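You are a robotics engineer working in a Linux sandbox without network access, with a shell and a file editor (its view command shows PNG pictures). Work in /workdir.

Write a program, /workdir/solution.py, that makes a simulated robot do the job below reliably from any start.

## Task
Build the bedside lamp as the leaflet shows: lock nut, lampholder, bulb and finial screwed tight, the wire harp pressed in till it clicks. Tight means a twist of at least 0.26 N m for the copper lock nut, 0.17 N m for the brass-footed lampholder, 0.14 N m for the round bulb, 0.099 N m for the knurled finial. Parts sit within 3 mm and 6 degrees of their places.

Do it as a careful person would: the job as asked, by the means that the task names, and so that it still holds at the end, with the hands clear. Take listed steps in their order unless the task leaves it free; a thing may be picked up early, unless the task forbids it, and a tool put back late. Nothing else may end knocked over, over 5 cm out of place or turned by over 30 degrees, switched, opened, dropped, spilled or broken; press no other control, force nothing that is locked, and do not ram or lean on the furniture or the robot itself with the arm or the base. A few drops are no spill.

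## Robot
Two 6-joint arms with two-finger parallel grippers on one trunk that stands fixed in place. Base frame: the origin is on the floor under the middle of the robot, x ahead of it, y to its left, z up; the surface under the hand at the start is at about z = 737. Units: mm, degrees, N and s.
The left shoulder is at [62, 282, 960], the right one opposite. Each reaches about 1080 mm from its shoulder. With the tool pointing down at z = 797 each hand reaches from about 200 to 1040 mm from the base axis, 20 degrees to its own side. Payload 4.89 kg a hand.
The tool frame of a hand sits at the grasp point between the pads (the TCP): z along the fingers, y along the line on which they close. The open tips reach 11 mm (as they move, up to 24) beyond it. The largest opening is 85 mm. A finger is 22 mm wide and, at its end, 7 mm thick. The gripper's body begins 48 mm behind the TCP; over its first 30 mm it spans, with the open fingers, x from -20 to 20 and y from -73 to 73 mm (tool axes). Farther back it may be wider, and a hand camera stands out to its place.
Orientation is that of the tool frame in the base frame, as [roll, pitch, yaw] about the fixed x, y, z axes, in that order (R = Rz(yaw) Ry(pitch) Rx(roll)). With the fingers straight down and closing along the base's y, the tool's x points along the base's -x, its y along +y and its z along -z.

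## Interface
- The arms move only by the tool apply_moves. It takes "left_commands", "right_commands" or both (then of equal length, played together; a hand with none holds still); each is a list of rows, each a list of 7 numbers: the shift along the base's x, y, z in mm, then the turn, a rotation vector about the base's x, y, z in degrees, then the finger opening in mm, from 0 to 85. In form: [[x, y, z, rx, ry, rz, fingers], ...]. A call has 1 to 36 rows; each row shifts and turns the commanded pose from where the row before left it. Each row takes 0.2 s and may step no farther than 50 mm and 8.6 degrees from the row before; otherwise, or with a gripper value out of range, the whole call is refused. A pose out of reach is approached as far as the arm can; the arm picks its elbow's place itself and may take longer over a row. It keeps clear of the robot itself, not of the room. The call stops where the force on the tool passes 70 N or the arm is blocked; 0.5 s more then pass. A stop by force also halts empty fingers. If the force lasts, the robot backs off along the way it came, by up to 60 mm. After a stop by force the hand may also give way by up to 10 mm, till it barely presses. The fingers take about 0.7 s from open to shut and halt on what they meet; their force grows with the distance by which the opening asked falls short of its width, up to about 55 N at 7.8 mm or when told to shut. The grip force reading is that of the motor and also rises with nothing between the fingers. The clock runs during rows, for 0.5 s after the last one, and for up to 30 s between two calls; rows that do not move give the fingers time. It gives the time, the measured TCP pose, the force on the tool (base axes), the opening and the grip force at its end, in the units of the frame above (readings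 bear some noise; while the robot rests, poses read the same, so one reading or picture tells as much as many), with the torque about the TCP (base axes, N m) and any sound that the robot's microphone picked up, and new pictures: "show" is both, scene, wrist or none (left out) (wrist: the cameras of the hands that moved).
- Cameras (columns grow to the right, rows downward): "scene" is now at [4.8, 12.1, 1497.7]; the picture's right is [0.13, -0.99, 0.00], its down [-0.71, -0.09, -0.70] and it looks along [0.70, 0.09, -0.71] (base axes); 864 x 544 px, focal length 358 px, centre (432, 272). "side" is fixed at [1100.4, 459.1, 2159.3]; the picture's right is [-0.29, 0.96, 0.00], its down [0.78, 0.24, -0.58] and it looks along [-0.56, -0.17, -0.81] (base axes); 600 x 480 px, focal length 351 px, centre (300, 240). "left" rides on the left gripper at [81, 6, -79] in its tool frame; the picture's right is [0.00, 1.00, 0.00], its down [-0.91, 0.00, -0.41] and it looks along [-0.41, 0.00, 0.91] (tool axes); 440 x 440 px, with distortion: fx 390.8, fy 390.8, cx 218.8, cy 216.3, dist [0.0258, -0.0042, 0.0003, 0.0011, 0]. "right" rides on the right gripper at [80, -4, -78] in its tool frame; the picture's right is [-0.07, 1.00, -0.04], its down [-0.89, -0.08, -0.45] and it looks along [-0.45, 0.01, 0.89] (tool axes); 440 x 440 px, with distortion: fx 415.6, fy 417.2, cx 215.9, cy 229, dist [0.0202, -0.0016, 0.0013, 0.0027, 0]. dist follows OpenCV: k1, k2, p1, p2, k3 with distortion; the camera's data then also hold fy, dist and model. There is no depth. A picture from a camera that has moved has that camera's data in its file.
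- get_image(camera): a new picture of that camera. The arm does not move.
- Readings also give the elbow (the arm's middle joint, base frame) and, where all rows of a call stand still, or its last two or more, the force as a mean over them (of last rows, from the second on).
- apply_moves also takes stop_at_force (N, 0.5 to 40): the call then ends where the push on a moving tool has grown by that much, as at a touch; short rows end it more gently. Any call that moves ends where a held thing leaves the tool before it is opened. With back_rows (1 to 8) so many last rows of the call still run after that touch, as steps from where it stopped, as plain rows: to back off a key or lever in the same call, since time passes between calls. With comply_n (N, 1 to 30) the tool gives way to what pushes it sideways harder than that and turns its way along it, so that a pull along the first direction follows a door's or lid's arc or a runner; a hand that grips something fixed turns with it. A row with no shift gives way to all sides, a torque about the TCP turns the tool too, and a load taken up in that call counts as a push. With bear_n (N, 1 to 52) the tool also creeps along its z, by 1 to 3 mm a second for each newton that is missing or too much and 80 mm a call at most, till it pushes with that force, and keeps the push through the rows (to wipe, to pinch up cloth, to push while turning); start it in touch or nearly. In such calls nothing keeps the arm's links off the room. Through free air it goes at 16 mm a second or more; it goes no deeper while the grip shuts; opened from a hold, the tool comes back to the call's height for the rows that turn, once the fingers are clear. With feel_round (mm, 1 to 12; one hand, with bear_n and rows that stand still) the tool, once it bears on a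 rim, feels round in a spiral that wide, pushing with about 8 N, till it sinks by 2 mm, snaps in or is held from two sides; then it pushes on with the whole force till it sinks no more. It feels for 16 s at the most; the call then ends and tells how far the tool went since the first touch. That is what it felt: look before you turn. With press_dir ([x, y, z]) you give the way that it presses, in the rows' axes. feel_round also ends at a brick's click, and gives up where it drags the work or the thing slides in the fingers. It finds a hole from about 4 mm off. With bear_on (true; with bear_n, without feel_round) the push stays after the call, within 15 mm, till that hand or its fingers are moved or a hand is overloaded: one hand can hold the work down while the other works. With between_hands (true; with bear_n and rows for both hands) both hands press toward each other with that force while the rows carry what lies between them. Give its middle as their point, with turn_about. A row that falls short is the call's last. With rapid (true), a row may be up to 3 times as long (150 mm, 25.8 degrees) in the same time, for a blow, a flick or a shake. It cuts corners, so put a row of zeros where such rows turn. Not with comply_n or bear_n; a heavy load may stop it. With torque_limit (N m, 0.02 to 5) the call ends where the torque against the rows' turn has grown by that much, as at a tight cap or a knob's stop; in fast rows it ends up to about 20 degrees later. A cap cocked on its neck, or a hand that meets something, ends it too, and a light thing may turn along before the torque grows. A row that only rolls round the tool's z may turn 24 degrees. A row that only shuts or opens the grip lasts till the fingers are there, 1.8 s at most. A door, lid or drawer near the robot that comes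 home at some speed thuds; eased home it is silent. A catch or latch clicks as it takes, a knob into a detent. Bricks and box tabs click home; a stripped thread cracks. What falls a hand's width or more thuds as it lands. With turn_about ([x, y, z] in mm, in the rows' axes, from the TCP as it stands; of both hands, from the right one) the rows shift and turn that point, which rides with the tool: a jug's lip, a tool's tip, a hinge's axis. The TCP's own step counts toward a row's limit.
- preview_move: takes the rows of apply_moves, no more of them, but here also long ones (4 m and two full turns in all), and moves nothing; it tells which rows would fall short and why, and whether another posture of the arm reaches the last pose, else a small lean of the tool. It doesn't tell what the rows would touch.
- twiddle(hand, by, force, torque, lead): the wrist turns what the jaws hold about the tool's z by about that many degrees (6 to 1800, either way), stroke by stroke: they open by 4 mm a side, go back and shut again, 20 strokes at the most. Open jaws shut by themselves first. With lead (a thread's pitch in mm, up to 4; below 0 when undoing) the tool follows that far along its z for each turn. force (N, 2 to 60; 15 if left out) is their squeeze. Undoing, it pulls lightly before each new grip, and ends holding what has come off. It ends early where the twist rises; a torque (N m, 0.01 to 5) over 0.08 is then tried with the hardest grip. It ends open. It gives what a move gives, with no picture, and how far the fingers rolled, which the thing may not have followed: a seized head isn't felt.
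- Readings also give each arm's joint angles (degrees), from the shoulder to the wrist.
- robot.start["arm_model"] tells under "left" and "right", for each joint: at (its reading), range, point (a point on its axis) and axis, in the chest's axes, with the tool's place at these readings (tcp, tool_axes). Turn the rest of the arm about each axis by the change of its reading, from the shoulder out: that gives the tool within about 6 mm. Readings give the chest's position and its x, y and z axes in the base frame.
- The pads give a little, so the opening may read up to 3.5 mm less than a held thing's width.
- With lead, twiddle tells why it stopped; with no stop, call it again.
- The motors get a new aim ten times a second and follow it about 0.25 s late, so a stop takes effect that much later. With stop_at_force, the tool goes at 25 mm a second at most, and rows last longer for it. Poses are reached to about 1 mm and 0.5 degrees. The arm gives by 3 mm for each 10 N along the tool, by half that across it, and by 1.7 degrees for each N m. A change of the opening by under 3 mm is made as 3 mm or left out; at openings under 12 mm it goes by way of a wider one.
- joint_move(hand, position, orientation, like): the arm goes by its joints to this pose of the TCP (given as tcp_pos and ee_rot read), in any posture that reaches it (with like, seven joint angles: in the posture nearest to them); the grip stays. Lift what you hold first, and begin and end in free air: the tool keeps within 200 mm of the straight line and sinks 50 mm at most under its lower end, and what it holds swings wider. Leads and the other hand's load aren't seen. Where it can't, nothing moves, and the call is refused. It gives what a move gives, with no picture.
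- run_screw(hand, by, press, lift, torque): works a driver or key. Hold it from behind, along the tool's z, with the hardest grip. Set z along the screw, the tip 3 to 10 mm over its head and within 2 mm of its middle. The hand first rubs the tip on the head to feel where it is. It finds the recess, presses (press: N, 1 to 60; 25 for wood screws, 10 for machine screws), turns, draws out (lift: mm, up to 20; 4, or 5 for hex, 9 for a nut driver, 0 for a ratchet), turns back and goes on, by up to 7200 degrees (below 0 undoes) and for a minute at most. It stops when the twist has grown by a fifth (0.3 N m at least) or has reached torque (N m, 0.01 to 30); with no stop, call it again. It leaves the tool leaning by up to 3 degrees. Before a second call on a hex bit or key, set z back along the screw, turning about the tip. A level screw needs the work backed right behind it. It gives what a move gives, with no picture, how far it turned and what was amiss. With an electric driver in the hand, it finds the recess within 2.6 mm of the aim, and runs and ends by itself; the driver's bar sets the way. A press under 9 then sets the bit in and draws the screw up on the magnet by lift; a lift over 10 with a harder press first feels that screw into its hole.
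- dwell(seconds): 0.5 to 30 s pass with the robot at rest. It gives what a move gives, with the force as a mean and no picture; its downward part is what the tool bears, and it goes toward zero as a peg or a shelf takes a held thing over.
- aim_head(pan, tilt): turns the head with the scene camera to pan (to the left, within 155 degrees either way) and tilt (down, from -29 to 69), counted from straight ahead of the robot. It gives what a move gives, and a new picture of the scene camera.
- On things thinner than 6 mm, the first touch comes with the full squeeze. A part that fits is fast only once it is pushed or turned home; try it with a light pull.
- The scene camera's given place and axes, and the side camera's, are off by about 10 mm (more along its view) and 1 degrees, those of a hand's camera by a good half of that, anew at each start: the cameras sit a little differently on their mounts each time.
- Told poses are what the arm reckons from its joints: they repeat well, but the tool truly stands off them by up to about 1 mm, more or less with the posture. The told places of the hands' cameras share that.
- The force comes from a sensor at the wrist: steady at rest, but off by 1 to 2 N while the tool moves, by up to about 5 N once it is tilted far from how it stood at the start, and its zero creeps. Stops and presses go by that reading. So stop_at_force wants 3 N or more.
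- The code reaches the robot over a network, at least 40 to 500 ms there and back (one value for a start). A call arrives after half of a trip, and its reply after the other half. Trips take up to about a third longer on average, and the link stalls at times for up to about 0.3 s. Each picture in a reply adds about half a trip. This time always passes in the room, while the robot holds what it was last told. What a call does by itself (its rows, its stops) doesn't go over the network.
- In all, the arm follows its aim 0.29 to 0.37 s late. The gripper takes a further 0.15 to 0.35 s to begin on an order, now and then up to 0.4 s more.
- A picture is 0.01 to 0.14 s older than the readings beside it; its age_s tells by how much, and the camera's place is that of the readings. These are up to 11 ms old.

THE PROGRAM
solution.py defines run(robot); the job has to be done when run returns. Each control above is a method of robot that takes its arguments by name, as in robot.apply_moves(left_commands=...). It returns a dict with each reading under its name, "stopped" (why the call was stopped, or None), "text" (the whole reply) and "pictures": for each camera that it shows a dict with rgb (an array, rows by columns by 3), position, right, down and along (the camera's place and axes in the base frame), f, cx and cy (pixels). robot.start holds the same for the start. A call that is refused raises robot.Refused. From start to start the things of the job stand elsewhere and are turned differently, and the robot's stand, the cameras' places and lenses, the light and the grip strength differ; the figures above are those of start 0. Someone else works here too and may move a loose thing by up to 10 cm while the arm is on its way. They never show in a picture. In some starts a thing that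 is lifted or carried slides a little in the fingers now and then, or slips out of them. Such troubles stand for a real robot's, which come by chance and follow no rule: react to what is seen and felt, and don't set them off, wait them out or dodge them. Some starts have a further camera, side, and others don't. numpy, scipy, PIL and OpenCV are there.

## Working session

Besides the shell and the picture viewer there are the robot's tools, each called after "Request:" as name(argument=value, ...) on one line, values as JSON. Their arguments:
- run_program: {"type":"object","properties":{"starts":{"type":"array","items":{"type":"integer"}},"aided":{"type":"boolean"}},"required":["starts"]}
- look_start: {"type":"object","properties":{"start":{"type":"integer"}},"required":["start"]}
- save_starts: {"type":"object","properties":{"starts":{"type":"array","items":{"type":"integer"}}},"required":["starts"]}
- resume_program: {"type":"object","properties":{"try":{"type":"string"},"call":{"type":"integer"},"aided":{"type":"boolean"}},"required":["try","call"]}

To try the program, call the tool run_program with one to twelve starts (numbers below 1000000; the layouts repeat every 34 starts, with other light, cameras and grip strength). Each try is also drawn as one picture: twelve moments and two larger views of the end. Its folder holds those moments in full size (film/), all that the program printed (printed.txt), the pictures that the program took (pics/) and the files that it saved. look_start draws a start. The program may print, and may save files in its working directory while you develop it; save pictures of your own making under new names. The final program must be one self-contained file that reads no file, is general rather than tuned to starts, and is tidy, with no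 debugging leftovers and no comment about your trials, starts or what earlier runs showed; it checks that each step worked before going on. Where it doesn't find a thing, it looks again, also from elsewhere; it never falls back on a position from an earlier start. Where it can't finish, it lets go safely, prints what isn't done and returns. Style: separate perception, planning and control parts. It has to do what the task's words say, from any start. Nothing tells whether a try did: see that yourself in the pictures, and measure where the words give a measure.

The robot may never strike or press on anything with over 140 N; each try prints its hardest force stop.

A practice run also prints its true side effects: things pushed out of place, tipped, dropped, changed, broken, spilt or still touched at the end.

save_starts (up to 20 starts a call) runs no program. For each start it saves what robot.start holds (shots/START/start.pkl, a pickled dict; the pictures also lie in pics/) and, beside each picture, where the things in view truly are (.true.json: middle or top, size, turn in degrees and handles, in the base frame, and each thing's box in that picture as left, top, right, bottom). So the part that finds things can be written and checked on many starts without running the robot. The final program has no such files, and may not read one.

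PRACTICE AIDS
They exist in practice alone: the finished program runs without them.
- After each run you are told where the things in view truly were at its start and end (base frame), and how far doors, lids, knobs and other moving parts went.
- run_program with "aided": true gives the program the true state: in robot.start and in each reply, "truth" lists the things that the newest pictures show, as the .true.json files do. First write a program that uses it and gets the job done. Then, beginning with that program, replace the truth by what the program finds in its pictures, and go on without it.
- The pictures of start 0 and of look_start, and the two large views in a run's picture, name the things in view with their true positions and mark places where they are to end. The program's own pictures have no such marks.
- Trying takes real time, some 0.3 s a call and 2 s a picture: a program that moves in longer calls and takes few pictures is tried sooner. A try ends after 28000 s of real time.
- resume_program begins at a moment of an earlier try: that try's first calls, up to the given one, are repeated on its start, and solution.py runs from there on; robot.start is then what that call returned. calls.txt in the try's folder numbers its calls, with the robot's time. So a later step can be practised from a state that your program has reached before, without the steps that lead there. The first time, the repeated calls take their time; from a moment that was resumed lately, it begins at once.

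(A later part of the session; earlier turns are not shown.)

```bash
cd /workdir && cat src/30_planning.py
```

```text
# ======================================================================================
# Planning
# ======================================================================================

FINGER_ROOM = 11  # by how much the fingers open beyond a part's width
HOVER = 45  # how far above a grasp the hand stops to look
WORKING_REACH = 765  # from a shoulder, within which a hand can point straight down over the whole lamp
ROLL_LIMIT = 165  # how far the wrist is rolled either way


def parking(hand):
    return Pose(shoulder(hand) + [420, 40 * SIDES[hand], 130], tool_axes(0))


def nearer_hand(point):
    return min(SIDES, key=lambda hand: length(point - shoulder(hand)))


def other_hand(hand):
    return next(name for name in SIDES if name != hand)


def reach_of(spots):
    """Distances of spots from the nearer and from the farther shoulder."""
    return np.sort([length(spots[..., :2] - shoulder(hand)[:2]) for hand in SIDES], axis=0)


def gap_between(spheres, others):
    return (cdist(spheres[:, :3], others[:, :3]) - spheres[:, 3:] - others[:, 3]).min()


class Terrain:
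    """A height map of the table. A hand that is clear of it can also come and go straight up."""

    CELL, ORIGIN, SIZE = 2.0, np.array([350.0, -650.0]), np.array([500, 750])
    MARGINS = (2, 4, 8, 14, 22, LINK_RADIUS + 6)  # the grades of clearance, and the one for the arm's links
    ROOMY = 3  # the grade wanted on the way

    def __init__(self, scene, *without):
        self.table, self.waiting_arm = scene.table, scene.waiting_arm
        heights = np.full(self.SIZE, -1e3, 'f') if scene.surroundings is None else scene.surroundings.copy()
        for thing in scene.things(*without):
            np.maximum.at(heights, self.cells(thing.points), thing.points[:, 2].astype('f'))
        maps = []
        for inner, margin in zip((0, *self.MARGINS), self.MARGINS):
            size = 2 * round((margin - inner) / self.CELL) + 1
            heights = cv2.dilate(heights, cv2.getStructuringElement(cv2.MORPH_ELLIPSE, (size, size)))
            maps.append(heights + margin - 1.5)
        self.maps = np.dstack(maps)

    @classmethod
    def around(cls, bench):
        """The heights that are kept free for the neighbours' things."""
        spots = np.indices(cls.SIZE).transpose(1, 2, 0) * cls.CELL + cls.ORIGIN
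        heights = neighbours_height(*((spots - bench.p[:2]) @ bench.R[:2, :2]).transpose(2, 0, 1))
        return np.where(heights > 0, heights + bench.p[2], -1e3).astype('f')

    def cells(self, points):
        return tuple(np.clip(((points[:, :2] - self.ORIGIN) / self.CELL).astype(int), 0, self.SIZE - 1).T)

    @cached_property
    def _distances(self):
        return cv2.distanceTransform((self.maps[..., 0] < 0).astype(np.uint8), cv2.DIST_L2, 5) * self.CELL

    def room(self, spots):
        """The distance from each spot to the nearest thing."""
        return self._distances[self.cells(spots)]

    def grade(self, points):
        """How many of the margins all these points keep."""
        return (self.maps[self.cells(points)] < points[:, 2:]).all(0).sum()

    def clearance(self, stance, opening):
        """The grade of an arm's clearance; 0 if it touches."""
        fingers, body = stance.tool(finger_points(round(opening))), stance.tool(HAND_POINTS)
        lowest = min(fingers[:, 2].min(), body[:, 2].min() - 2.5, stance.links[:, 2].min() - self.MARGINS[-1])
        if lowest < self.table or self.grade(stance.links) < len(self.MARGINS):
            return 0
        return max(min(self.grade(fingers), self.grade(body) - 1), 0)

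    def cost(self, hand, tool, opening, rise=HOVER + 10):
        """How awkward it is to work at this pose and to come to it from above; infinite if it can't be done."""
        stance = posture(hand, tool)
        above = stance and posture(hand, tool.shifted(Z * rise))
        grade = above and self.clearance(stance, opening)
        if not grade or (self.waiting_arm and gap_between(above.spheres, self.waiting_arm.spheres) < 50):
            return np.inf
        joints = np.array([stance.joints, above.joints])
        spare = np.minimum(joints - JOINT_RANGE[:, 0], JOINT_RANGE[:, 1] - joints).min(0)
        return (40, 18, 7, 2, 0)[grade - 1] + np.maximum(14 - spare, 0).sum() + 0.02 * abs(stance.joints[5])


def way_points(hand, start, goal, table):
    """Poses by which a way from the start to the goal may lead."""
    poses = [parking(hand).shifted([90, -SIDES[hand] * inward, rise]) for inward, rise in ((50, 0), (220, 70))]
    for pose, other in ((start, goal), (goal, start)):
        poses += [pose.shifted(Z * rise) for rise in (20, 45, 80, 120, 160, 200, 250, 320, 390)
                  if pose.p[2] + rise < table + 500]
        inward = unit((shoulder(hand) * [1, 0.3, 1] - pose.p) * [1, 1, 0])
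        poses += [Pose(np.r_[(pose.p + inward * back)[:2], table + height], axes)
                  for back, height in ((-60, 260), (25, 150), (70, 220), (70, 350), (140, 280), (200, 400))
                  for axes in (pose.R, tool_axes(tool_yaw(pose)))]
        poses.append(Pose(np.r_[(pose.p + other.p)[:2] / 2, max(pose.p[2], other.p[2])], pose.R))
    return [pose for pose in poses if posture(hand, pose)]


def plan_route(terrain, hand, start, goal, opening, load, other_arm, roomy=True):
    """The legs of a short way between two poses that keeps clear of everything, or None.

    The load is given in the tool's frame, the other arm as spheres. Where it can, the way also keeps
    above parts that may have been moved unseen.
    """
    cargo = load.points[::max(1, len(load.points) // 500)] if load else np.zeros((1, 3))

    def clear(stance):
        carried = stance.tool(cargo)
        grade = min(terrain.clearance(stance, opening), terrain.grade(carried) - 1)
        if roomy:
            return grade >= terrain.ROOMY and carried[:, 2].min() > terrain.table + 70
        return grade >= terrain.ROOMY - 1

    def passable(leg):
        last = None
        for share in np.linspace(0, 1, int(leg.steps(14, 6)) + 2):
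            stance = posture(hand, leg.at(share), slack=3)
            if not stance or (last and abs(stance.joints - last.joints).max() > 60):
                return False
            if gap_between(stance.spheres, other_arm) < (0 if leg.plumb else 15) or not (leg.plumb or clear(stance)):
                return False
            last = stance
        return True

    def connect(a, b):
        direct = Leg(a, b)
        other_way_round = [] if direct.plumb else [Leg(a, b, direct.spin - np.copysign(360, direct.spin))]
        return next(filter(passable, [direct, *other_way_round]), None)

    def effort(i, j):
        return Leg(nodes[i], nodes[j]).steps(1, 0.2) + 0.2 * length(nodes[i].p - nodes[j].p)

    nodes = [start, goal, *way_points(hand, start, goal, terrain.table)]
    ways = {0: []}
    remaining = [effort(i, 1) for i in range(len(nodes))]
    queue = [(effort(0, j) + remaining[j], 0, j) for j in range(1, len(nodes))]
    heapq.heapify(queue)
    while queue and 1 not in ways:
        total, i, j = heapq.heappop(queue)
        leg = j not in ways and connect(nodes[i], nodes[j])
        if leg:
            ways[j] = ways[i] + [leg]
            for k in set(range(len(nodes))) - set(ways):
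                heapq.heappush(queue, (total - remaining[j] + 60 + effort(j, k) + remaining[k], j, k))
    if roomy and 1 not in ways:
        return plan_route(terrain, hand, start, goal, opening, load, other_arm, roomy=False)
    return ways.get(1)


@dataclass
class Grasp:
    """A way to take a part: where the tool closes, and how the part then lies in the tool's frame."""
    hand: str
    thing: Thing
    hold: Hold
    tool: Pose
    held: Thing
    skew: float = 0  # by how much the closing fingers turn the part
    cost: float = 0

    @property
    def width(self):
        return self.hold.width * self.thing.scale

    @property
    def opening(self):
        return min(self.width + FINGER_ROOM + 0.45 * self.skew, WIDE_OPEN)

    @property
    def lean(self):
        """The angle between the hand and the part's axis."""
        return angle_between(self.held.pose.axis, -Z)

    @property
    def nudges(self):
        """Whether it is only good for turning the part to a better heading."""
        return self.skew > 8

    def tool_for(self, pose):
        """The tool pose that brings the part to this pose."""
        return pose @ self.held.pose.inverse


@dataclass
class Move:
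    """A grasp, and where to set the part down if it can't go straight on the lamp."""
    grasp: Grasp
    goal: Pose = None


PAD_ACROSS, PAD_DEPTHS = np.arange(-10, 10.1, 1), np.arange(1, 20, 0.5)
PAD_SPOTS = np.array([(x, 0, -depth) for x in PAD_ACROSS for depth in PAD_DEPTHS])


def place_pads(thing, hold, axes, table):
    """The tool pose that lays most of the hold well inside the pads, and how firm that is (0 to 1).

    The pads stay off the table and off the rest of the part, and above its underside so that it can be set down.
    """
    centre, half = thing.place(hold.ends.mean(0)), hold.width * thing.scale / 2
    contact = PAD_SPOTS[:, None] + (thing.place(np.linspace(*hold.ends, 9)) - centre) @ axes
    firmness = np.sqrt(np.clip(np.minimum(PAD_HALF - abs(contact[..., 0]), -contact[..., 2]) / 6, 0, 1)).mean(1)
    outside = half + FINGER_ROOM / 2 + PAD_THICK
    corners = np.array([(x, y, 0) for x in (-PAD_HALF, PAD_HALF) for y in (-outside, outside)])
    corners = centre + (corners - PAD_SPOTS[:, None]) @ axes.T
    underside = -2.5 if thing.kind.perches and thing.lying else 1.3
    allowed = (corners[..., 2].min(1) > table + 1.3) & (((corners - thing.pose.p) @ thing.pose.axis).min(1) > underside)
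    x, y, z = ((thing.points[length(thing.points - centre) < outside + 25] - centre) @ axes).T
    swept = (abs(y) > half + 2) & (abs(y) < outside + 7)
    under_pad = abs(x[swept] + PAD_ACROSS[:, None]) < PAD_HALF + 1.5
    allowed &= (PAD_DEPTHS < np.where(under_pad, z[swept], 99).min(1, initial=99)[:, None] - 1.3).ravel()
    best = np.argmax((firmness - 0.003 * length(PAD_SPOTS)) * allowed)
    return Pose(centre - axes @ (PAD_SPOTS[best] + Z * fingertip(2 * half)), axes), firmness[best] * allowed[best]


def make_grasp(hand, thing, hold, axes, table, most_skew=90):
    """The grasp with the hand in these axes, or None if the pads get no good hold."""
    start, end = thing.place(hold.ends)
    squared = end - start - axes[:, 1] * (axes[:, 1] @ (end - start))
    skew = angle_between(end - start, squared) if length(squared) > 1 else 90
    sphere = thing.kind.rolls and thing.lying
    if skew > (60 if sphere else most_skew):
        return None
    settled = thing if sphere else thing.at(thing.pose.turned(swing(end - start, squared), (start + end) / 2))
    tool, firmness = place_pads(settled, hold, axes, table)
    held = thing.at(tool.inverse @ settled.pose)
    behind_fingers = held.place(Z * hold.ends[0, 2])[0] < -15
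    cost = hold.cost + 60 * (1 - firmness) + 50 * abs(axes[2, 1]) + 0.4 * skew + 30 * behind_fingers
    return Grasp(hand, thing, hold, tool, held, 0 if sphere else skew, cost) if firmness > 0.3 else None


def regrasp(grasp, thing, table):
    """The same grasp on the part as it has been seen since, or None."""
    if thing.pose.axis @ grasp.thing.pose.axis < 0:
        thing = thing.flipped()
    column = 2 if thing.lying else 0
    spin = bearing(thing.pose.R[:, column]) - bearing(grasp.thing.pose.R[:, column])
    return make_grasp(grasp.hand, thing, grasp.hold, turn(Z * spin) @ grasp.tool.R, table)


def lies_over(upper, lower):
    """Whether lifting the lower thing would lift or push the upper one."""
    if length(upper.middle - lower.middle) > upper.reach + lower.reach or lower.kind.name == 'foot':
        return False
    a, b = upper.points[::len(upper.points) // 600 + 1], lower.points[::len(lower.points) // 2000 + 1]
    return ((cdist(a[:, :2], b[:, :2]) < 1.5) & (a[:, 2:] > b[:, 2] + 3)).any(1).mean() > 0.04


def plan_grasps(scene, thing, hands=tuple(SIDES), cramped=False):
    """The best grasp for each hand and each way the part can lie in it, the best first.

    Only for a part that is hemmed in are hands tried that close askew.
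    """
    if any(lies_over(other, thing) for other in scene.loose if other is not thing):
        return []
    terrain, best = Terrain(scene, thing), {}
    askew = cramped and thing.lying
    yaws = bearing(thing.pose.R[:, 2 if thing.lying else 0]) + np.arange(0, 360, 7.5 if cramped else 15)
    for yaw, tilt, side in itertools.product(yaws, range(-60, 56, 5), (0, -10, 10, -20, 20) if askew else (0,)):
        axes = turn(heading(yaw) * side) @ tool_axes(yaw, tilt)
        reaching = [hand for hand in hands if posture(hand, Pose(thing.handle - 20 * axes[:, 2], axes), slack=15)]
        for hold in thing.kind.holds if reaching else ():
            grasp = make_grasp(None, thing, hold, axes, scene.table, 46 if askew and not side else 8)
            for hand in reaching if grasp else ():
                lie = np.round(grasp.held.pose.R[:, 0 if thing.kind.period else 2:] * 12)
                key = (hand, hold, grasp.nudges, *lie.ravel())
                cost = grasp.cost + terrain.cost(hand, grasp.tool, grasp.opening)
                if cost < (best[key].cost if key in best else np.inf):
                    best[key] = replace(grasp, hand=hand, cost=cost)
    grasps = sorted(best.values(), key=lambda grasp: grasp.cost)
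    if not grasps and not cramped:
        return plan_grasps(scene, thing, hands, cramped=True)
    return [grasp for grasp in grasps if not grasp.nudges] or grasps[:1]


def saddle_heading(scene):
    """The heading of the saddle at which the hand that brings the harp can lean in the harp's plane."""
    return bearing(scene.lamp.pose.p - shoulder(nearer_hand(scene.block.middle)) * [1, 0.7, 1])


def plan_seating(scene, terrain, step, grasp):
    """The best heading of the part on the lamp, with its cost."""
    kind = step.kind
    rise = (scene.lamp.shape.height - step.landing) * scene.scale + 25
    options = []
    for yaw in {'harp': (0, 180), 'shade': range(30, 360, 60)}.get(kind.name, range(0, 360, 15)):
        pose = scene.on_lamp(kind, step.landing, yaw).pose
        tool = grasp.tool_for(pose)
        cost = terrain.cost(grasp.hand, tool.shifted(Z * 2), grasp.width + FINGER_ROOM, rise)
        if kind.name == 'saddle':
            cost += 0.4 * abs(wrap(bearing(pose.R[:, 0]) - saddle_heading(scene), 180))
        if kind.perches and cost < np.inf:
            cost += 2 * abs(wound(grasp.hand, tool) + ROLL_LIMIT - 20)
        options.append((cost, yaw))
    return min(options)


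def wound(hand, tool):
    """How far the wrist is rolled in the sense that tightens."""
    return -SIDES[hand] * posture(hand, tool, slack=180).joints[5]


def plan_mounting(scene, step, grasps):
    """The best of the grasps with which the part can go straight on the lamp, or None."""
    terrain = Terrain(scene, grasps[0].thing)
    least, best = np.inf, None
    for grasp in grasps:
        if grasp.cost < least and grasp.lean < (3 if step.kind.perches else 100):
            cost = grasp.cost + plan_seating(scene, terrain, step, grasp)[0] + 0.1 * grasp.lean
            least, best = min((least, best), (cost, Move(grasp)), key=first)
    return best


def table_spots(scene, inset):
    """A grid of spots that lie so far inside the mat."""
    lines = [np.arange(low + inset, high - inset, 10.0) for low, high in MAT.T]
    return scene.bench(list(itertools.product(*lines, [0])))


def free_spots(scene, terrain, radius, count=8):
    """Roomy spots that the hand nearer to the lamp can reach from above, off the lamp's way; the best first."""
    spots = table_spots(scene, 45)
    lane = np.linspace(scene.lamp.pose.p, scene.lamp.pose.p if scene.site is None else scene.site, 16)
    room = np.minimum(terrain.room(spots), cdist(spots, lane).min(1) - FOOT_RADIUS) - radius
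    builder = nearer_hand(lane[-1])
    to_builder = length((spots - shoulder(builder))[:, :2])
    merit = (np.minimum(room, 70) - 0.6 * np.maximum(to_builder - 840, 0) - 0.15 * np.maximum(reach_of(spots)[1] - 880, 0)
             - 0.8 * np.maximum(190 - length(spots - lane[-1]), 0))
    chosen = []
    for i in sorted(np.flatnonzero(room > 12), key=lambda k: -merit[k]):
        if all(length(spots[i] - other) > 40 for _, other in chosen):
            cost = min(terrain.cost(builder, Pose(spots[i] + Z * 26, tool_axes(yaw)), 35) for yaw in range(0, 360, 60))
            chosen.append((min(2 * cost, 150) - merit[i], spots[i]))
    return [spot for _, spot in sorted(chosen, key=first)[:count]]


def plan_set_down(terrain, spots, grasp, axes):
    """Poses in which the part can be set down tilted as in these axes, with their costs, the best first."""
    options = []
    for yaw in range(0, 360, 20):
        pose = grasp.held.at(Pose(R=turn(Z * yaw) @ axes)).resting(np.zeros(3)).pose
        for rank, spot in enumerate(spots):
            cost = terrain.cost(grasp.hand, grasp.tool_for(pose.shifted(spot + Z * 2)), grasp.width + FINGER_ROOM)
            options.append((cost + 2 * rank + 0.01 * abs(wrap(yaw)), pose.shifted(spot)))
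    return sorted((option for option in options if option[0] < np.inf), key=first)


def plan_turning(scene, grasps):
    """A move that leaves the part nearer to upright, or None.

    A lying part is stood up, leaning so little that it rocks upright; an inverted one is laid on its side.
    """
    thing = grasps[0].thing
    terrain = Terrain(scene, thing)
    spots = free_spots(scene, terrain, thing.reach, 5)
    least, best = np.inf, None
    for tilt, grasp in itertools.product((0, 8, 16, 24) if thing.tilt < 135 else (85,), grasps):
        up = grasp.held.pose.axis
        own = grasp.cost + (tilt if thing.tilt < 135 else 0)
        if own < least and abs(up[1]) < 0.2 and tilt < grasp.lean < tilt + 76:
            axes = swing(turn(unit(np.cross(up, -Z)) * tilt) @ up, Z) @ grasp.held.pose.R
            for cost, goal in plan_set_down(terrain, spots, grasp, axes)[:1]:
                least, best = min((least, best), (own + cost, Move(grasp, goal)), key=first)
    return best


def plan_shifting(scene, grasps, suits=lambda scene, part: True):
    """A move that takes the part, lying as it does, to a free spot and a heading that suit, or None."""
    if grasps and grasps[0].nudges:
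        return Move(grasps[0])
    for hand in dict.fromkeys(grasp.hand for grasp in grasps):
        for grasp in [grasp for grasp in grasps if grasp.hand == hand][:2]:
            thing, tried = grasp.thing, []
            terrain = Terrain(scene, thing)
            spots = free_spots(scene, terrain, length(thing.footprint[:, 0] - thing.middle[:2]).max())
            for _, goal in plan_set_down(terrain, spots, grasp, thing.pose.R):
                if len(tried) < 8 and all(length(goal.p - other.p) > 90 or (
                        thing.lying and angle_between(goal.axis, other.axis) > 50) for other in tried):
                    tried.append(goal)
                    after, part = copy.copy(scene), thing.at(goal)
                    after.swap(thing, part)
                    if suits(after, part):
                        return Move(grasp, goal)
    return None


def plan_part(scene, step, thing):
    """The next move that brings a part nearer to its place on the lamp, or None."""
    def progress(state, grasps):
        if not grasps or grasps[0].nudges:
            return None
        return plan_mounting(state, step, grasps) or (plan_turning(state, grasps) if thing.tilt > 40 else None)

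    grasps = plan_grasps(scene, thing)
    return progress(scene, grasps) or plan_shifting(scene, grasps, lambda state, part: progress(state, plan_grasps(state, part)))


def plan_harp_aside(scene, harp, thing):
    """How one hand can hold the harp out of the way while the other fetches a part from beside it.

    Gives the harp's move and the part's, or None.
    """
    without = copy.copy(scene)
    without.swap(harp, None)
    terrain = Terrain(without)
    spots = sorted(free_spots(without, terrain, 10, 20), key=lambda spot: -length(spot - thing.middle))
    for hand in sorted(SIDES, key=lambda name: length(thing.middle - shoulder(name))):
        helper = other_hand(hand)
        without.waiting_arm = None
        if not plan_grasps(without, thing, [hand]):
            continue
        spots.sort(key=lambda spot: -SIDES[helper] * spot[1])
        for grasp in plan_grasps(scene, harp, [helper])[:2]:
            for _, goal in plan_set_down(terrain, [spot + Z * 6 for spot in spots[:6]], grasp, harp.pose.R)[:12:3]:
                without.waiting_arm = posture(helper, grasp.tool_for(goal), slack=5)
                waiting = copy.copy(without)
                waiting.swap(None, harp.at(goal))
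                move = plan_shifting(waiting, plan_grasps(waiting, thing, [hand]))
                if move:
                    return Move(grasp, goal), move
    return None


def plan_site(scene):
    """A spot for the lamp within a hand's working reach, and the parts that are in the way; or None, []."""
    lamp, radius = scene.lamp, FOOT_RADIUS * scene.scale
    parts = [thing for thing in scene.loose if thing.kind.name != 'harp']
    fixtures = Terrain(scene, lamp, *parts)
    spots = table_spots(scene, radius + 5) if scene.site is None else scene.site[None]
    options = [(np.inf, None, [])]
    for spot, near, far in zip(spots, *reach_of(spots)):
        lane = np.linspace(lamp.pose.p, spot, 24)
        room = fixtures.room(lane) - radius
        if near < WORKING_REACH - 8 and far < 960 and room[-1] > 25 and room.min() > min(6, room[0] - 2):
            gaps = {part: cdist(lane[:, :2], part.footprint[:, 0]).min(1) - radius for part in parts}
            in_way = [part for part, gap in gaps.items() if gap.min() < min(8, gap[0] - 1)
                      or gap[-1] < (65 if part.lying or part.kind.perches or part.kind.name == 'saddle' else 28)]
            cost = 0.4 * max(far - 850, 0) + 0.1 * length(spot - lamp.pose.p) + 0.5 * max(60 - room[-1], 0)
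            options.append((cost + sum(25 + part.reach for part in in_way), spot, in_way))
    return min(options, key=first)[1:]


def plan_sliding(scene, site):
    """The grasp on the lamp's rod with which it can be taken straight to the site, or None."""
    terrain, way = Terrain(scene, scene.lamp), (site - scene.lamp.pose.p) * [1, 1, 0]
    options = [(grasp.cost + 0.2 * grasp.lean + max(terrain.cost(grasp.hand, grasp.tool.shifted(way * share), grasp.opening)
                                                    for share in (0.25, 0.5, 0.75, 1)), grasp)
               for grasp in plan_grasps(scene, scene.lamp)]
    return min([(np.inf, None), *options], key=first)[1]


def plan_screwing(scene, part):
    """The grasp from straight above with which a part on the lamp is turned, with the wrist rolled to its middle."""
    hand = nearer_hand(part.middle)
    axes = tool_axes(wound(hand, Pose(part.handle + Z * 15, tool_axes(0))))
    return make_grasp(hand, part, part.kind.holds[0], axes, scene.table)


def plan_sightings(scene, grasp, part):
    """Two poses, to either side, from which the hand that holds the part over the lamp sees the lamp's top."""
    top = scene.lamp.place(Z * scene.lamp.shape.height)
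    over = grasp.tool_for(Pose(top + Z * 25, part.pose.R))
    ahead, aside = heading(tool_yaw(over)), heading(tool_yaw(over) + 90)
    poses = []
    for side in (-1, 1):
        options = [(angle_between(pose.inverse(top) - HAND_CAMERA, HAND_GAZE) - 0.6 * across + 0.1 * abs(along), pose)
                   for across, along in itertools.product((42, 25, 0), (-25, 0, 25, 50))
                   for pose in [over.shifted(aside * side * across + ahead * along)] if posture(grasp.hand, pose)]
        poses.append(min(options, key=first, default=(0, over))[1])
    return poses


def plan_looks(scene, target, distance, tilts, count):
    """Viewpoints of one hand on a target that lie well apart, as (hand, poses)."""
    terrain, hand = Terrain(scene), nearer_hand(target)
    chosen = []
    for more, tilt, yaw in itertools.product((0, 70, 140), tilts, (0, -35, 35, -70, 70)):
        axes = tool_axes(bearing(target - shoulder(hand)) + yaw, tilt)
        pose = Pose(target - axes @ (HAND_CAMERA + (distance + more) * HAND_GAZE), axes)
        stance = pose.p[2] > scene.table + 110 and posture(hand, pose)
        apart = all(length(pose(HAND_CAMERA) - other(HAND_CAMERA)) > 70 for other in chosen)
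        if stance and apart and len(chosen) < count and terrain.clearance(stance, WIDE_OPEN) > terrain.ROOMY:
            chosen.append(pose)
    return hand, chosen


def survey_poses(hand, height):
    """Two rows of poses that look down on the hand's half of the table, then three that look across it."""
    side = SIDES[hand]
    rows = [(680, 50, -20, -9), (690, 195, 10, -10), (690, 345, -10, -10),
            (825, 345, -15, 0), (810, 195, 10, 0), (770, 65, -15, 3),
            (790, 290, -45, 25), (715, 40, 0, 30), (740, -30, 32, 18)]
    poses = []
    for x, y, yaw, tilt in rows:
        pose = Pose((x + 15 * side * (y < 100), 85 + side * y, height), tool_axes(side * yaw, tilt))
        poses += [nearer for back in range(0, 120, 15) for nearer in [pose.shifted(-X * back)] if posture(hand, nearer)][:1]
    return poses


def search_spots(scene):
    """Spots all over the kit's part of the bench."""
    lines = [np.linspace(low + 70, high - 100, count) for (low, high), count in zip(OWN_BENCH.T, (3, 5))]
    return scene.bench([(x, y, 0) for y in lines[1] for x in lines[0]])
```

```bash
cd /workdir && cat src/40_control.py; cat dev/hooks.py dev/build.py dev/ed.py dev/rl.py dev/lg.sh
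```

```text
# ======================================================================================
# Control
# ======================================================================================

TOUCH = 4  # the push at which a careful move stops
SPIRAL = [np.zeros(3)] + [heading(yaw) * radius for radius, count in ((1.6, 6), (3.2, 10))
                          for yaw in np.arange(count) * 360 / count]


class Snag(Exception):
    """Something did not go as planned; the job looks again and retries."""


class Arm:
    """One arm with its gripper and its camera."""

    MOST_ROWS = 36

    def __init__(self, robot, readings, hand):
        self.robot, self.readings, self.hand = robot, readings, hand
        self.camera = Camera()
        self.aim = self.pose  # the pose asked for; the tool stands off it by what it presses with
        self.fingers = WIDE_OPEN  # the opening asked for
        self.grasp = None  # how it holds what it carries

    def _read(self, name):
        return np.array(self.readings[f'{self.hand}_{name}'], float)

    @property
    def pose(self):
        return Pose(self._read('tcp_pos'), Rotation.from_euler('xyz', self._read('ee_rot'), degrees=True).as_matrix())

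    @property
    def opening(self):
        return float(np.clip(self._read('grip_width'), 0, WIDE_OPEN))

    @property
    def force(self):
        return self._read('contact_force')

    @property
    def twist(self):
        return self._read('wrist_torque')[2]

    @property
    def load(self):
        """What it carries, in the base frame."""
        return self.grasp and self.grasp.held.at(self.pose @ self.grasp.held.pose)

    def heard(self, sound):
        return any(sound in line for line in self.readings['text'].splitlines() if 'heard' in line)

    def look(self):
        picture = self.robot.get_image(camera=self.hand)['pictures'][self.hand]
        return View(picture, self.camera, self.pose, self.opening, self.load)

    def play(self, path, **limits):
        """Steps through the poses, a row each; tells whether one of the limits stopped it."""
        for chunk in itertools.batched(path, self.MOST_ROWS):
            rows = []
            for pose in chunk:
                step = np.round(np.r_[pose.p - self.aim.p, turn_vector(pose.R @ self.aim.R.T), self.fingers], 1)
                self.aim = Pose(self.aim.p + step[:3], turn(step[3:6]) @ self.aim.R)
                rows.append(step.tolist())
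            self.readings.update(self.robot.apply_moves(**{f'{self.hand}_commands': rows}, **limits))
            reason = self.readings['stopped']
            if reason or 'out of reach' in self.readings['text']:
                self.aim = self.pose
                if reason and 'asked' in reason:
                    return True
                raise Snag(reason or 'a pose was out of reach')
        return False

    def rest(self):
        self.play([self.aim] * 2)

    def set_fingers(self, opening):
        self.fingers = float(np.clip(opening, 0, WIDE_OPEN))
        self.play([self.aim])

    def holds(self, width):
        return abs(self.opening - width) < min(2.5 + 0.06 * width, 0.6 * width)

    def follow(self, legs, pace=1.0):
        """Runs along the legs through free air, easing into and out of each."""
        path = []
        for leg in legs:
            count = int(np.ceil(leg.steps((25 if leg.plumb else 42) * pace, 8 * pace)))
            speeds = np.r_[0.3, 0.7, np.ones(max(count - 2, 0)), 0.7, 0.3, 0]
            path += [leg.at(share) for share in np.cumsum(speeds) / speeds.sum()]
        self.play(path)
        if length(self.pose.p - self.aim.p) > 8:
            self.aim = self.pose
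            raise Snag('the arm fell short of a pose')
        self.settle(path[-1])

    def settle(self, goal):
        """Makes a short move through free air, and corrects it if the tool ends off the goal."""
        for _ in range(2):
            leg = Leg(self.aim, goal)
            if leg.steps(0.2, 0.2) > 1:
                self.play([*map(leg.at, np.linspace(0, 1, int(leg.steps(6, 4)) + 2)[1:]), goal])
            if Leg(self.pose, goal).steps(1.1, 1.0) < 1:
                break
            self.aim = self.pose

    def shift(self, way):
        """Moves the aim, whether or not the tool is free to follow."""
        self.play([self.aim.shifted(way * share) for share in (*np.linspace(0, 1, int(length(way) / 4) + 2)[1:], 1, 1)])

    def feel(self, goal, slowly=4, force=TOUCH):
        """Moves straight to the goal, the last stretch slowly; tells whether it touched something first."""
        leg = Leg(self.aim, goal)
        distance = max(length(goal.p - leg.start.p), 0.1)
        marks = np.r_[np.arange(0, distance - slowly, 4.5), np.arange(max(distance - slowly, 0), distance, 1), distance]
        return self.play([*map(leg.at, marks[1:] / distance), goal], stop_at_force=force)

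    def give(self, force):
        """The shift of the aim that adds this force to what the tool exerts, by the arm's springiness."""
        axis = self.pose.axis
        return 0.17 * (force + axis * (axis @ force))

    def roll(self, angle, rate, pitch=0.0, about=None, **limits):
        """Turns clockwise, seen from above, by at most `rate` a row, sinking by the pitch for each turn."""
        start = self.aim
        about = start.p if about is None else about
        return self.play([start.turned(turn(-Z * done), about).shifted(-Z * pitch * done / 360)
                          for done in np.linspace(0, angle, int(abs(angle) / rate) + 2)[1:]], **limits)

    @property
    def wound(self):
        return wound(self.hand, self.pose)

    def close_on(self, grasp):
        """Comes down on a part from where it hovers and grips it."""
        self.settle(Pose(np.r_[grasp.tool.p[:2], self.aim.p[2]], grasp.tool.R))
        if self.feel(grasp.tool):
            short = self.pose.p[2] - grasp.tool.p[2]
            self.shift(Z * 2)
            if short > 2.5:
                raise Snag(f'the hand met something above the {grasp.thing.kind.name}')
        else:
            self.settle(grasp.tool)
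        self.set_fingers(grasp.width - grasp.thing.kind.squeeze)
        if not grasp.nudges and not self.holds(grasp.width):
            self.set_fingers(grasp.opening)
            raise Snag(f'the fingers did not close on the {grasp.thing.kind.name}')
        self.grasp = grasp

    def let_go(self):
        grasp, self.grasp = self.grasp, None
        self.set_fingers(grasp.opening)


def enter(arm, mouth, depth):
    """Feeds the held part in by this depth from the pose at which it meets its counterpart, feeling round if it must."""
    for offset in SPIRAL:
        tool = arm.grasp.tool_for(mouth.shifted(offset))
        arm.settle(tool.shifted(Z * 3))
        if not arm.feel(tool.shifted(-Z * depth), slowly=depth + 3) or arm.pose.p[2] < tool.p[2] - 0.7 * depth:
            return
        if arm.pose.p[2] > tool.p[2] + 2.5:
            mouth = mouth.shifted(Z * 1.5)
        arm.shift(Z * 3)
    raise Snag(f'the {arm.grasp.held.kind.name} does not go in')


def lower(arm, height):
    """Lowers the held part along what it is on till it rests at this height, yielding where it binds."""
    arm.rest()
    free = arm.force
    for _ in range(8):
        arm.feel(arm.aim.shifted(Z * (height - 2.5 - arm.load.pose.p[2])), slowly=7)
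        if arm.load.pose.p[2] < height + 2:
            return
        arm.shift(-Z)
        arm.shift(Z + arm.give((arm.force - free) * [1, 1, 0]) + 0.4 * unit((arm.force - free) * [1, 1, 0]))


def press_till_click(arm, most=58):
    """Presses the held part straight down, ever harder; tells whether it clicked."""
    arm.rest()
    free, clicked = arm.force, False
    for _ in range(25):
        push = free - arm.force
        if clicked or -push[2] > most:
            break
        arm.shift(arm.give(-Z * 5 - 0.6 * push * [1, 1, 0] * (-push[2] > 3)) if -push[2] > 2 else -Z * 1.5)
        clicked = arm.heard('snap') or arm.heard('click')
    arm.shift(arm.give(arm.force - free))
    return clicked


def start_thread(arm, mouth, thread):
    """Sets the held part on its thread and turns it under a light push; returns the turn that the thread took."""
    for offset in SPIRAL[:7]:
        tool = arm.grasp.tool_for(mouth.shifted(offset))
        arm.settle(tool.shifted(Z * 4))
        if not arm.feel(tool.shifted(-Z * 8), slowly=12):
            break
        arm.shift(-Z * 1.5)
        before, axis = arm.pose.p[2], arm.load.pose.p
        angle = ROLL_LIMIT - arm.wound
        arm.roll(angle, 8, thread.pitch, axis)
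        sunk = before - arm.pose.p[2]
        arm.shift(Z * 1.5)
        if sunk > 0.5 * thread.pitch * angle / 360:
            return angle
        arm.shift(Z * 2)
        arm.roll(-angle, 8, thread.pitch, axis)
    raise Snag(f'the thread does not take the {arm.grasp.held.kind.name}')


def tighten(arm, grasp, thread):
    """Turns a seated part on in small steps till it is well tight; returns the twist that it felt last.

    The hand leans on the lamp meanwhile, the more the higher the twist, so that the foot stays put.
    """
    wanted = 1.6 * thread.tight
    arm.set_fingers(grasp.width + 7)
    arm.roll(min(0, ROLL_LIMIT - 110 - arm.wound), 23)
    arm.rest()
    free, twist, turned = arm.twist, 0, 0
    arm.set_fingers(grasp.width - (6 if grasp.thing.kind.rolls else WIDE_OPEN))
    lean = Z * max(25 * (wanted - 0.17), 0)
    arm.shift(-lean)
    while twist < wanted and turned < (100 if twist > 0.06 else 45):
        step = np.clip((0.75 * thread.tight - twist) / 0.025, 0.5, 4)
        arm.roll(step, 4)
        turned, twist = turned + step, arm.twist - free
        if twist > wanted:
            arm.rest()
            twist = arm.twist - free + 0.01
    arm.shift(lean)
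    return twist


def screw_down(arm, grasp, thread, expected):
    """Screws a part down stroke by stroke, slowly from two thirds of the expected turn on; returns the final twist."""
    turned = 0
    for _ in range(int(expected / (2 * ROLL_LIMIT)) + 7):
        arm.set_fingers(grasp.width + 7)
        arm.roll(-ROLL_LIMIT - arm.wound, 23)
        arm.set_fingers(grasp.width - 4)
        if not arm.holds(grasp.width):
            raise Snag(f'the {grasp.thing.kind.name} is not between the fingers')
        pitch = thread.pitch * (turned < expected)
        quick = np.clip(0.67 * expected - turned, 0, 2 * ROLL_LIMIT)
        seated = any(arm.roll(angle, rate, pitch, torque_limit=0.08)
                     for angle, rate in ((quick, 23), (2 * ROLL_LIMIT - quick, 8)) if angle > 1)
        turned += arm.wound + ROLL_LIMIT
        twist = tighten(arm, grasp, thread) if seated else 0
        if twist > 1.3 * thread.tight:
            return twist
    raise Snag(f'the {grasp.thing.kind.name} does not get tight')


# ======== development hooks (not part of the final program) ========
import pickle as _pk, traceback as _tb, time as _tm, io as _io, zlib as _zl, base64 as _b64
np.set_printoptions(suppress=True, precision=1, linewidth=200)
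_NAMES={'round lamp foot':'foot','brass foot cup':'cup','maple barrel':'barrel','brass ring':'ring','glazed ball':'ball','walnut cone':'cone','black neck sleeve':'sleeve','harp saddle':'saddle','linen shade':'shade','copper lock nut':'nut','brass-footed lampholder':'lampholder','round bulb':'bulb','wire harp':'harp','knurled finial':'finial'}
class _D: n=0; f=None; truth=[]; clock=0; depth=0; looks=[]; job=None
def _log(*a):
    if _D.f is None: _D.f=open('log.txt','w',buffering=1)
    import re
    print(_D.n,f'{_D.clock:.0f}',re.sub(r' *\]',']',re.sub(r'\[ ','[',re.sub(' +',' ',' '.join(map(str,a))))).replace('. ',' ').replace('.]',']'),file=_D.f)
def _fp(p): return f'{p.p} ax{np.round(p.axis*57.3,1)} yaw{bearing(p.R[:,0]):.1f}'
def _cmp(th):
    if th is None: return 'None'
    s=f'{th.kind.name} mid{th.middle} tilt{th.tilt:.1f} dir{bearing(th.pose.R[:,2 if th.lying else 0]):.0f}'
    c=[t for t in _D.truth if _NAMES.get(t['name'])==th.kind.name]
    if c:
        t=min(c,key=lambda t:length(np.array(t['centre'])-th.middle))
        s+=f" ERR{th.middle-t['centre']} Ttilt{t.get('tilt')} Tyaw{t.get('yaw')}"
    return s
class _Rob:
    def __init__(s,r): s._r=r; s.start=r.start; s.Refused=r.Refused
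    def __getattr__(s,name):
        f=getattr(s._r,name)
        def call(**k):
            try: r=f(**k)
            except Exception as e:
                _log('REFUSED',name,e,k); raise
            _D.n+=1; _D.clock=r.get('clock',_D.clock)
            if name=='get_image': _D.truth=r.get('truth') or []
            else:
                hs=[h for h in SIDES if h+'_commands' in k] or [k.get('hand','left')]
                for h in hs:
                    rows=np.array(k.get(h+'_commands',[[0]*7])); o={a:b for a,b in k.items() if 'commands' not in a}
                    x=[l for l in r['text'].splitlines() if any(w in l for w in('heard','reach','short','slid'))]
                    _log(f"    {h[0]}{len(rows):2d} d{rows[:,:6].sum(0)} g{rows[-1,6]} {' '.join(a[:4]+str(b) for a,b in o.items())} -> {np.array(r[h+'_tcp_pos'])} F{np.array(r[h+'_contact_force'])} Tz{r[h+'_wrist_torque'][2]:.2f} w{r[h+'_grip_width']} {r[h+'_gripper_force']}N",('STOP:'+r['stopped'][11:].replace('hand): the ','')[:45]) if r['stopped'] else '',*x)
            return r
        return call
_STATIC={id(v):('K',k) for k,v in KINDS.items()}
_STATIC.update({id(v):('S',i) for i,v in enumerate(STEPS)})
_STATIC.update({id(v.shape):('H',k) for k,v in KINDS.items()})
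_STATIC.update({id(h):('O',(k,i)) for k,v in KINDS.items() for i,h in enumerate(v.holds)})
class _P(_pk.Pickler):
    def persistent_id(s,o):
        if isinstance(o,_Rob): return ('R',0)
        if isinstance(o,type) and globals().get(o.__name__) is o and o.__module__==Pose.__module__: return ('C',o.__name__)
        return _STATIC.get(id(o))
class _U(_pk.Unpickler):
    robot=None
    def persistent_load(s,p):
        t,k=p
        return s.robot if t=='R' else globals()[k] if t=='C' else KINDS[k] if t=='K' else STEPS[k] if t=='S' else KINDS[k].shape if t=='H' else KINDS[k[0]].holds[k[1]]
Thing.__getstate__=lambda s:{k:v for k,v in s.__dict__.items() if k not in('points','footprint')}
def _dumps(o):
    b=_io.BytesIO(); _P(b).dump(o); return _zl.compress(b.getvalue(),1)
def _loads(b,robot=None):
    u=_U(_io.BytesIO(_zl.decompress(b))); u.robot=robot; return u.load()
def _wrap(owner,name,before=None,after=None):
    f=globals().get(name) if owner is None else getattr(owner,name,None)
    if f is None: return
    def g(*a,**k):
        if before:
            m=before(*a,**k)
            if m is not None: _log('>',name,m)
        t=_tm.process_time()
        try: r=f(*a,**k)
        except Snag as e:
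            if not getattr(e,'logged',0): _log('!!SNAG in',name,e); e.logged=1
            raise
        if after: _log('<',name,after(r,*a,**k),f'({_tm.process_time()-t:.1f}s)')
        return r
    if owner is None: globals()[name]=g
    else: setattr(owner,name,g)
def _fg(g): return g and f'{g.hand} {g.thing.kind.name} tool {_fp(g.tool)} lean{g.lean:.0f} cost{g.cost:.0f} held{g.held.pose.p}'
def _fm(m): return m and f'{_fg(m.grasp)} goal {m.goal and _fp(m.goal)}'
def _look(v,arm):
    _D.looks.append(dict(n=_D.n,hand=arm.hand,tool=arm.pose,opening=arm.opening,held=arm.grasp and arm.grasp.held.kind.name!='foot' and arm.grasp.held,truth=_D.truth)); return arm.hand
def _save(job,tag):
    open(f'state{_D.n:04d}_{tag}.pk','wb').write(_dumps(job)); open('looks.pk','wb').write(_dumps(_D.looks))
def _build(job,step):
    _save(job,step.kind.name)
    if _STOP and step.kind.name==_STOP: raise KeyboardInterrupt
    return f'=========== {step.kind.name}'
def _scene(r,job,*a): return f'table {job.scene.table:.1f} scale {job.scene.scale:.3f}\n'+'\n'.join('        '+_cmp(t) for t in job.scene.things())
def _install():
    _wrap(Arm,'look',None,_look)
    _wrap(Job,'build',_build)
    _wrap(Job,'survey',lambda j:'',_scene)
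    _wrap(Job,'take',lambda j,g:_fg(g))
    for n in 'put_on screw_home check_lamp put_back make_room slide_lamp set_down sweep withdraw'.split(): _wrap(Job,n,lambda *a,**k:'')
    _wrap(Job,'confirm',lambda j,d:[t.kind.name for t in d] or None)
    _wrap(Job,'sight_load',None,lambda r,j,arm,v:_cmp(arm.load))
    _wrap(Search,'find',None,lambda r,s,k,*a,**kk:f'{k.name} {r[0]:.2f} {_cmp(r[1])}')
    _wrap(Sight,'track',None,lambda r,s,t,*a,**k:f'{t.kind.name} backing {r[0]:.2f} hue {s.hue(r[1]):.2f} moved{r[1].handle-t.handle} turned{turn_vector(r[1].pose.R@t.pose.R.T)}')
    _wrap(None,'sight_resting',None,lambda r,*a:_cmp(r))
    _wrap(None,'locate_lamp',None,lambda r,s,l:f'{r[0]:.2f} moved{r[1].pose.p-l.pose.p} {_cmp(r[1])}')
    _wrap(None,'find_on_lamp',None,lambda r,s,sc,st,*a:f'{r[0]:.2f} over seat {r[1].pose.p[2]-sc.on_lamp(st.kind,st.seat).pose.p[2]:.1f} {_cmp(r[1])}')
    _wrap(None,'centre_on_lamp',None,lambda r,s,sc,p:f'moved{r.pose.p-p.pose.p} {_cmp(r)}')
    _wrap(None,'plan_part',None,lambda r,*a:_fm(r))
    _wrap(None,'plan_site',None,lambda r,*a:f'{r[0]} {[t.kind.name for t in r[1]]}')
    _wrap(None,'enter',lambda arm,m,d:_fp(m),lambda r,arm,m,d:f'at {arm.load.pose.p-m.p}')
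    _wrap(None,'lower',None,lambda r,arm,h:f'over {arm.load.pose.p[2]-h:.1f}')
    for n in 'press_till_click start_thread tighten screw_down'.split(): _wrap(None,n,lambda *a,**k:'',lambda r,*a,**k:r)
def run(robot):
    _install(); rob=_Rob(robot); t0=_tm.time()
    if _STATE:
        _D.n=_CALL; job=_loads(_b64.b64decode(_STATE),rob); fresh=Job(rob)
        for k,v in fresh.__dict__.items(): job.__dict__.setdefault(k,v)
        for k,v in fresh.scene.__dict__.items(): job.scene.__dict__.setdefault(k,v)
        for h,arm in job.arms.items():
            for k,v in fresh.arms[h].__dict__.items(): arm.__dict__.setdefault(k,v)
    else: job=Job(rob)
    try: job.run()
    except KeyboardInterrupt: print('stopped before',_STOP)
    except Exception: _log(_tb.format_exc()); print(_tb.format_exc()[-600:])
    finally:
        _save(job,'end'); print(f'calls {_D.n} clock {_D.clock:.0f} cpu {_tm.process_time():.0f}')
"""usage: build.py [plain | dev [stop=NAME] [state=FILE]]"""
import sys,glob,base64,re,symtable,builtins
src=''.join(open(f).read() for f in sorted(glob.glob('/workdir/src/*.py')))
a=dict(x.split('=') for x in sys.argv[2:])
if sys.argv[1]=='dev':
    st=a.get('state');call=int(re.search(r'state(\d+)',st).group(1)) if st else 0
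    src+=open('/workdir/dev/hooks.py').read()+f"\n_STOP={a.get('stop')!r}\n_CALL={call}\n_STATE={base64.b64encode(open(st,'rb').read()) if st else None!r}\n"
    if st: print('resume at call',call)
top=symtable.symtable(src,'solution.py','exec');defined={s.get_name() for s in top.get_symbols() if s.is_assigned() or s.is_imported() or s.is_namespace()};used=set()
def walk(t):
    for s in t.get_symbols():
        if s.is_referenced() and (s.is_global() or t is top):
            used.add(s.get_name())
            if s.get_name() not in defined and not hasattr(builtins,s.get_name()): print('UNDEFINED',s.get_name(),'in',t.get_name())
        elif t is not top and t.get_type()=='function' and s.is_assigned() and not s.is_referenced() and s.get_name()!='_' and not any(s.get_name() in [q.get_name() for q in c.get_symbols()] for c in t.get_children()): print('unused local',s.get_name(),'in',t.get_name())
    for c in t.get_children(): walk(c)
walk(top)
if sys.argv[1]=='plain': print('unused:',defined-used-{'run'}); print('long lines:',[i+1 for i,l in enumerate(src.splitlines()) if len(l)>120])
open('/workdir/solution.py','w').write(src)
import glob
def rep(old,new,count=1):
    hits=[f for f in sorted(glob.glob('/workdir/src/*.py'))+['/workdir/dev/hooks.py'] if old in open(f).read()]
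    n=sum(open(f).read().count(old) for f in hits)
    if n!=count and count: print('!!! found',n,'times:',old[:90]); return
    for f in hits: s=open(f).read(); open(f,'w').write(s.replace(old,new))
def redef(start,new):
    "replace the def/class block that begins with this text"
    hits=[f for f in sorted(glob.glob('/workdir/src/*.py')) if '\n'+start in open(f).read()]
    if len(hits)!=1 or open(hits[0]).read().count('\n'+start)!=1: print('!!! block',len(hits),start); return
    L=open(hits[0]).read().split('\n');i=next(k for k,l in enumerate(L) if l.startswith(start));ind=len(start)-len(start.lstrip());j=i+1
    while j<len(L) and (not L[j].strip() or len(L[j])-len(L[j].lstrip())>ind): j+=1
    if new:
        while not L[j-1].strip(): j-=1
    L[i:j]=new.strip('\n').split('\n') if new else []
    open(hits[0],'w').write('\n'.join(L))
"""load a hooked run: R=Run('017_start40'); R.views(lo,hi), R.state(n)"""
import sys,glob,os,json,time,re
sys.path.insert(0,'/workdir/dev')
from mont import mont
_src=''.join(open(f).read() for f in sorted(glob.glob('/workdir/src/*.py')))+open('/workdir/dev/hooks.py').read()
open(f'/tmp/hk{os.getpid()}.py','w').write(_src);os.replace(f'/tmp/hk{os.getpid()}.py','/workdir/dev/hooked.py')
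from hooked import *
import hooked as H
cv2.setNumThreads(1)
np.set_printoptions(suppress=True,precision=2,linewidth=170)
class Run:
    def __init__(s,name):
        s.dir=glob.glob(f'/workdir/runs/{name}')[0];s.name=s.dir.split('/')[-1];s.looks=H._loads(open(s.dir+'/looks.pk','rb').read())
        s.pics=sorted((f for f in glob.glob(s.dir+'/pics/*.png') if '/000_' not in f),key=lambda f:int(f.split('/')[-1].split('_')[0]))
        s.states={int(re.search(r'state(\d+)',f).group(1)):f for f in glob.glob(s.dir+'/state*.pk')}
        s.cams={h:Camera() for h in SIDES}
    def state(s,n):
        job=H._loads(open(s.states[max([k for k in s.states if k<=n] or [min(s.states)])],'rb').read());s.cams={h:a.camera for h,a in job.arms.items()};return job
    def views(s,lo,hi=None):
        V=[]
        for l,f in zip(s.looks,s.pics):
            if lo<=l['n']<=(hi or lo):
                p=json.load(open(f[:-3]+'json'));p['rgb']=cv2.imread(f)[...,::-1]
                v=View(p,s.cams[l['hand']],l['tool'],l['opening'],l['held'] and l['held'].at(l['tool']@l['held'].pose));v.l=l;v.file=f;V.append(v);H._D.truth=l['truth']
        return V
def overlay(view,things,centre=None,N=400,covers=(),gain=1.5,half=None):
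    th=things[0] if things else None;px,d=view.project((th.middle if centre is None else np.array(centre,float))[None]);half=(half or th.reach*1.15)*view.focal[0]/d[0];z=N/2/half
    M=np.array([[-z,0,N/2+z*px[0,0]],[0,-z,N/2+z*px[0,1]]])
    im=cv2.warpAffine(view.rgb,M,(N,N),flags=cv2.INTER_CUBIC);im=np.clip(255*(im/255.)**(1/gain),0,255).astype('u1')
    for t,c in zip(things,itertools.cycle([(255,0,255),(0,255,0),(0,128,255)])):
        for p in Outline(t,view,covers).pixels@M[:,:2].T+M[:,2]:
            u,v=int(round(p[0])),int(round(p[1]))
            if 0<u<N-1 and 0<v<N-1: im[v-1:v+1,u-1:u+1]=c
    return im
def truth(view,name): return [t for t in view.l['truth'] if H._NAMES.get(t['name'])==name]
#!/bin/sh
# lg.sh RUN LO HI [a]   (a: with moves)
awk -v lo=$2 -v hi=$3 '$1+0>=lo && $1+0<=hi && $1~/^[0-9]/' /workdir/runs/$1/log.txt | grep -v '< look' | if [ "$4" = a ]; then cat; else grep -Ev '^[0-9]+ [0-9]+ +[lr] ?[0-9]+ d\[[^S]*N *$'; fi | sed -E 's/^([0-9]+) [0-9]+ +/\1 /; s/ \([0-4]\.[0-9]s\)//; s/force on the tool changed.*/touch/' | cut -c1-${W:-190}
```

```bash
cd /workdir && ls runs | tail -5; ls runs/020_start43; grep -n "saddle" runs/020_start43/log.txt | cut -c1-200 | head -40; tail -3 runs/020_start43/calls.txt; tail -3 runs/020_start43/log.txt | cut -c1-200; cat runs/020_start43/printed.txt
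```

```text
018_start41
019_start41
020_start40
020_start41
020_start43
calls.txt
film
film.png
log.txt
looks.pk
pics
printed.txt
solution.py
state0051_cup.pk
state0072_barrel.pk
state0093_ring.pk
state0125_ball.pk
state0146_ring.pk
state0166_cone.pk
state0185_sleeve.pk
state0206_saddle.pk
state0241_nut.pk
state0244_nut.pk
state0254_nut.pk
state0264_nut.pk
state0274_nut.pk
state0284_nut.pk
state0294_nut.pk
state0306_end.pk
53:38 63 < find saddle 0.18 saddle mid[955.2 -165.4 743.4] tilt0.0 dir97 ERR[0.2 -2.4 -0.6] Ttilt0 Tyaw98.0 (2.8s)
56:38 63 > confirm ['bulb', 'saddle']
71:51 120 < find saddle 0.32 saddle mid[955.3 -164.1 743.1] tilt0.0 dir98 ERR[0.3 -1.1 -0.9] Ttilt0 Tyaw98.0 (0.7s)
87: saddle mid[955.1 -164 743.6] tilt0.0 dir97 ERR[0.1 -1 -0.4] Ttilt0 Tyaw98.0
91: saddle mid[955.3 -164.1 743.1] tilt0.0 dir98 ERR[0.3 -1.1 -0.9] Ttilt0 Tyaw98.0 (41.5s)
353:206 521 > build =========== saddle
357:206 521 !!SNAG in make_room no hand can get at the saddle
358:206 521 > build =========== saddle
359:206 521 < plan_part right saddle tool [959.1 -202.8 763.9] ax[4.1 32.6 -46.9] yaw-97.1 lean35 cost72 held[-14.9 8.5 44.8] goal None (1.9s)
360:206 521 > take right saddle tool [959.1 -202.8 763.9] ax[4.1 32.6 -46.9] yaw-97.1 lean35 cost72 held[-14.9 8.5 44.8]
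364:209 530 < track saddle backing 0.51 hue 0.65 moved[0.6 0.5 -0] turned[0 0 -0] (0.1s)
365:209 530 < sight_resting saddle mid[955.9 -163.6 743.1] tilt0.0 dir98 ERR[0.9 -0.6 -0.9] Ttilt0 Tyaw98.0 (0.1s)
375:217 549 < track saddle backing 0.43 hue 0.08 moved[-0.7 -2.9 0.8] turned[1.4 0.5 2.6] (0.0s)
376:217 549 < sight_load saddle mid[751.4 -103 943.1] tilt0.5 dir12 ERR[-1.6 -1 0.1] Ttilt1 Tyaw13.0 (0.0s)
399:234 580 < find_on_lamp 0.16 over seat 0.0 saddle mid[750.1 -141.6 893] tilt0.1 dir13 ERR[-0.9 -1.6 0] Ttilt0 Tyaw13.0 (1.7s)
410:241 594 < find_on_lamp 0.27 over seat 0.1 saddle mid[751.1 -141.7 892.5] tilt0.0 dir13 ERR[0.1 -1.7 -0.5] Ttilt0 Tyaw13.0 (5.0s)
304 714.7 s get_image
305 716.9 s apply_moves
306 721.3 s apply_moves
304 714 > withdraw 
305 717  l 5 d[0 0 0 0 0 0] g37.3 -> [479.7 459.8 1090.2] F[0.3 0 1] Tz0.00 w36.8 0.1N 
306 721  r17 d[-235.8 -416 283 0 0 15] g32.2 -> [479.9 -459.8 1090.1] F[0.8 0.8 -0.6] Tz0.01 w32.4 0.1N 
Snag: no hand can get at the saddle.
Snag: the nut is not where it was.
Snag: the nut is not where it was.
Snag: the nut is not where it was.
Snag: the nut is not where it was.
Snag: the nut is not where it was.
Snag: the nut is not where it was.
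Snag: the nut is not where it was.
Not done: nut, lampholder, bulb, harp, shade, finial.
calls 306 clock 721 cpu 84
```

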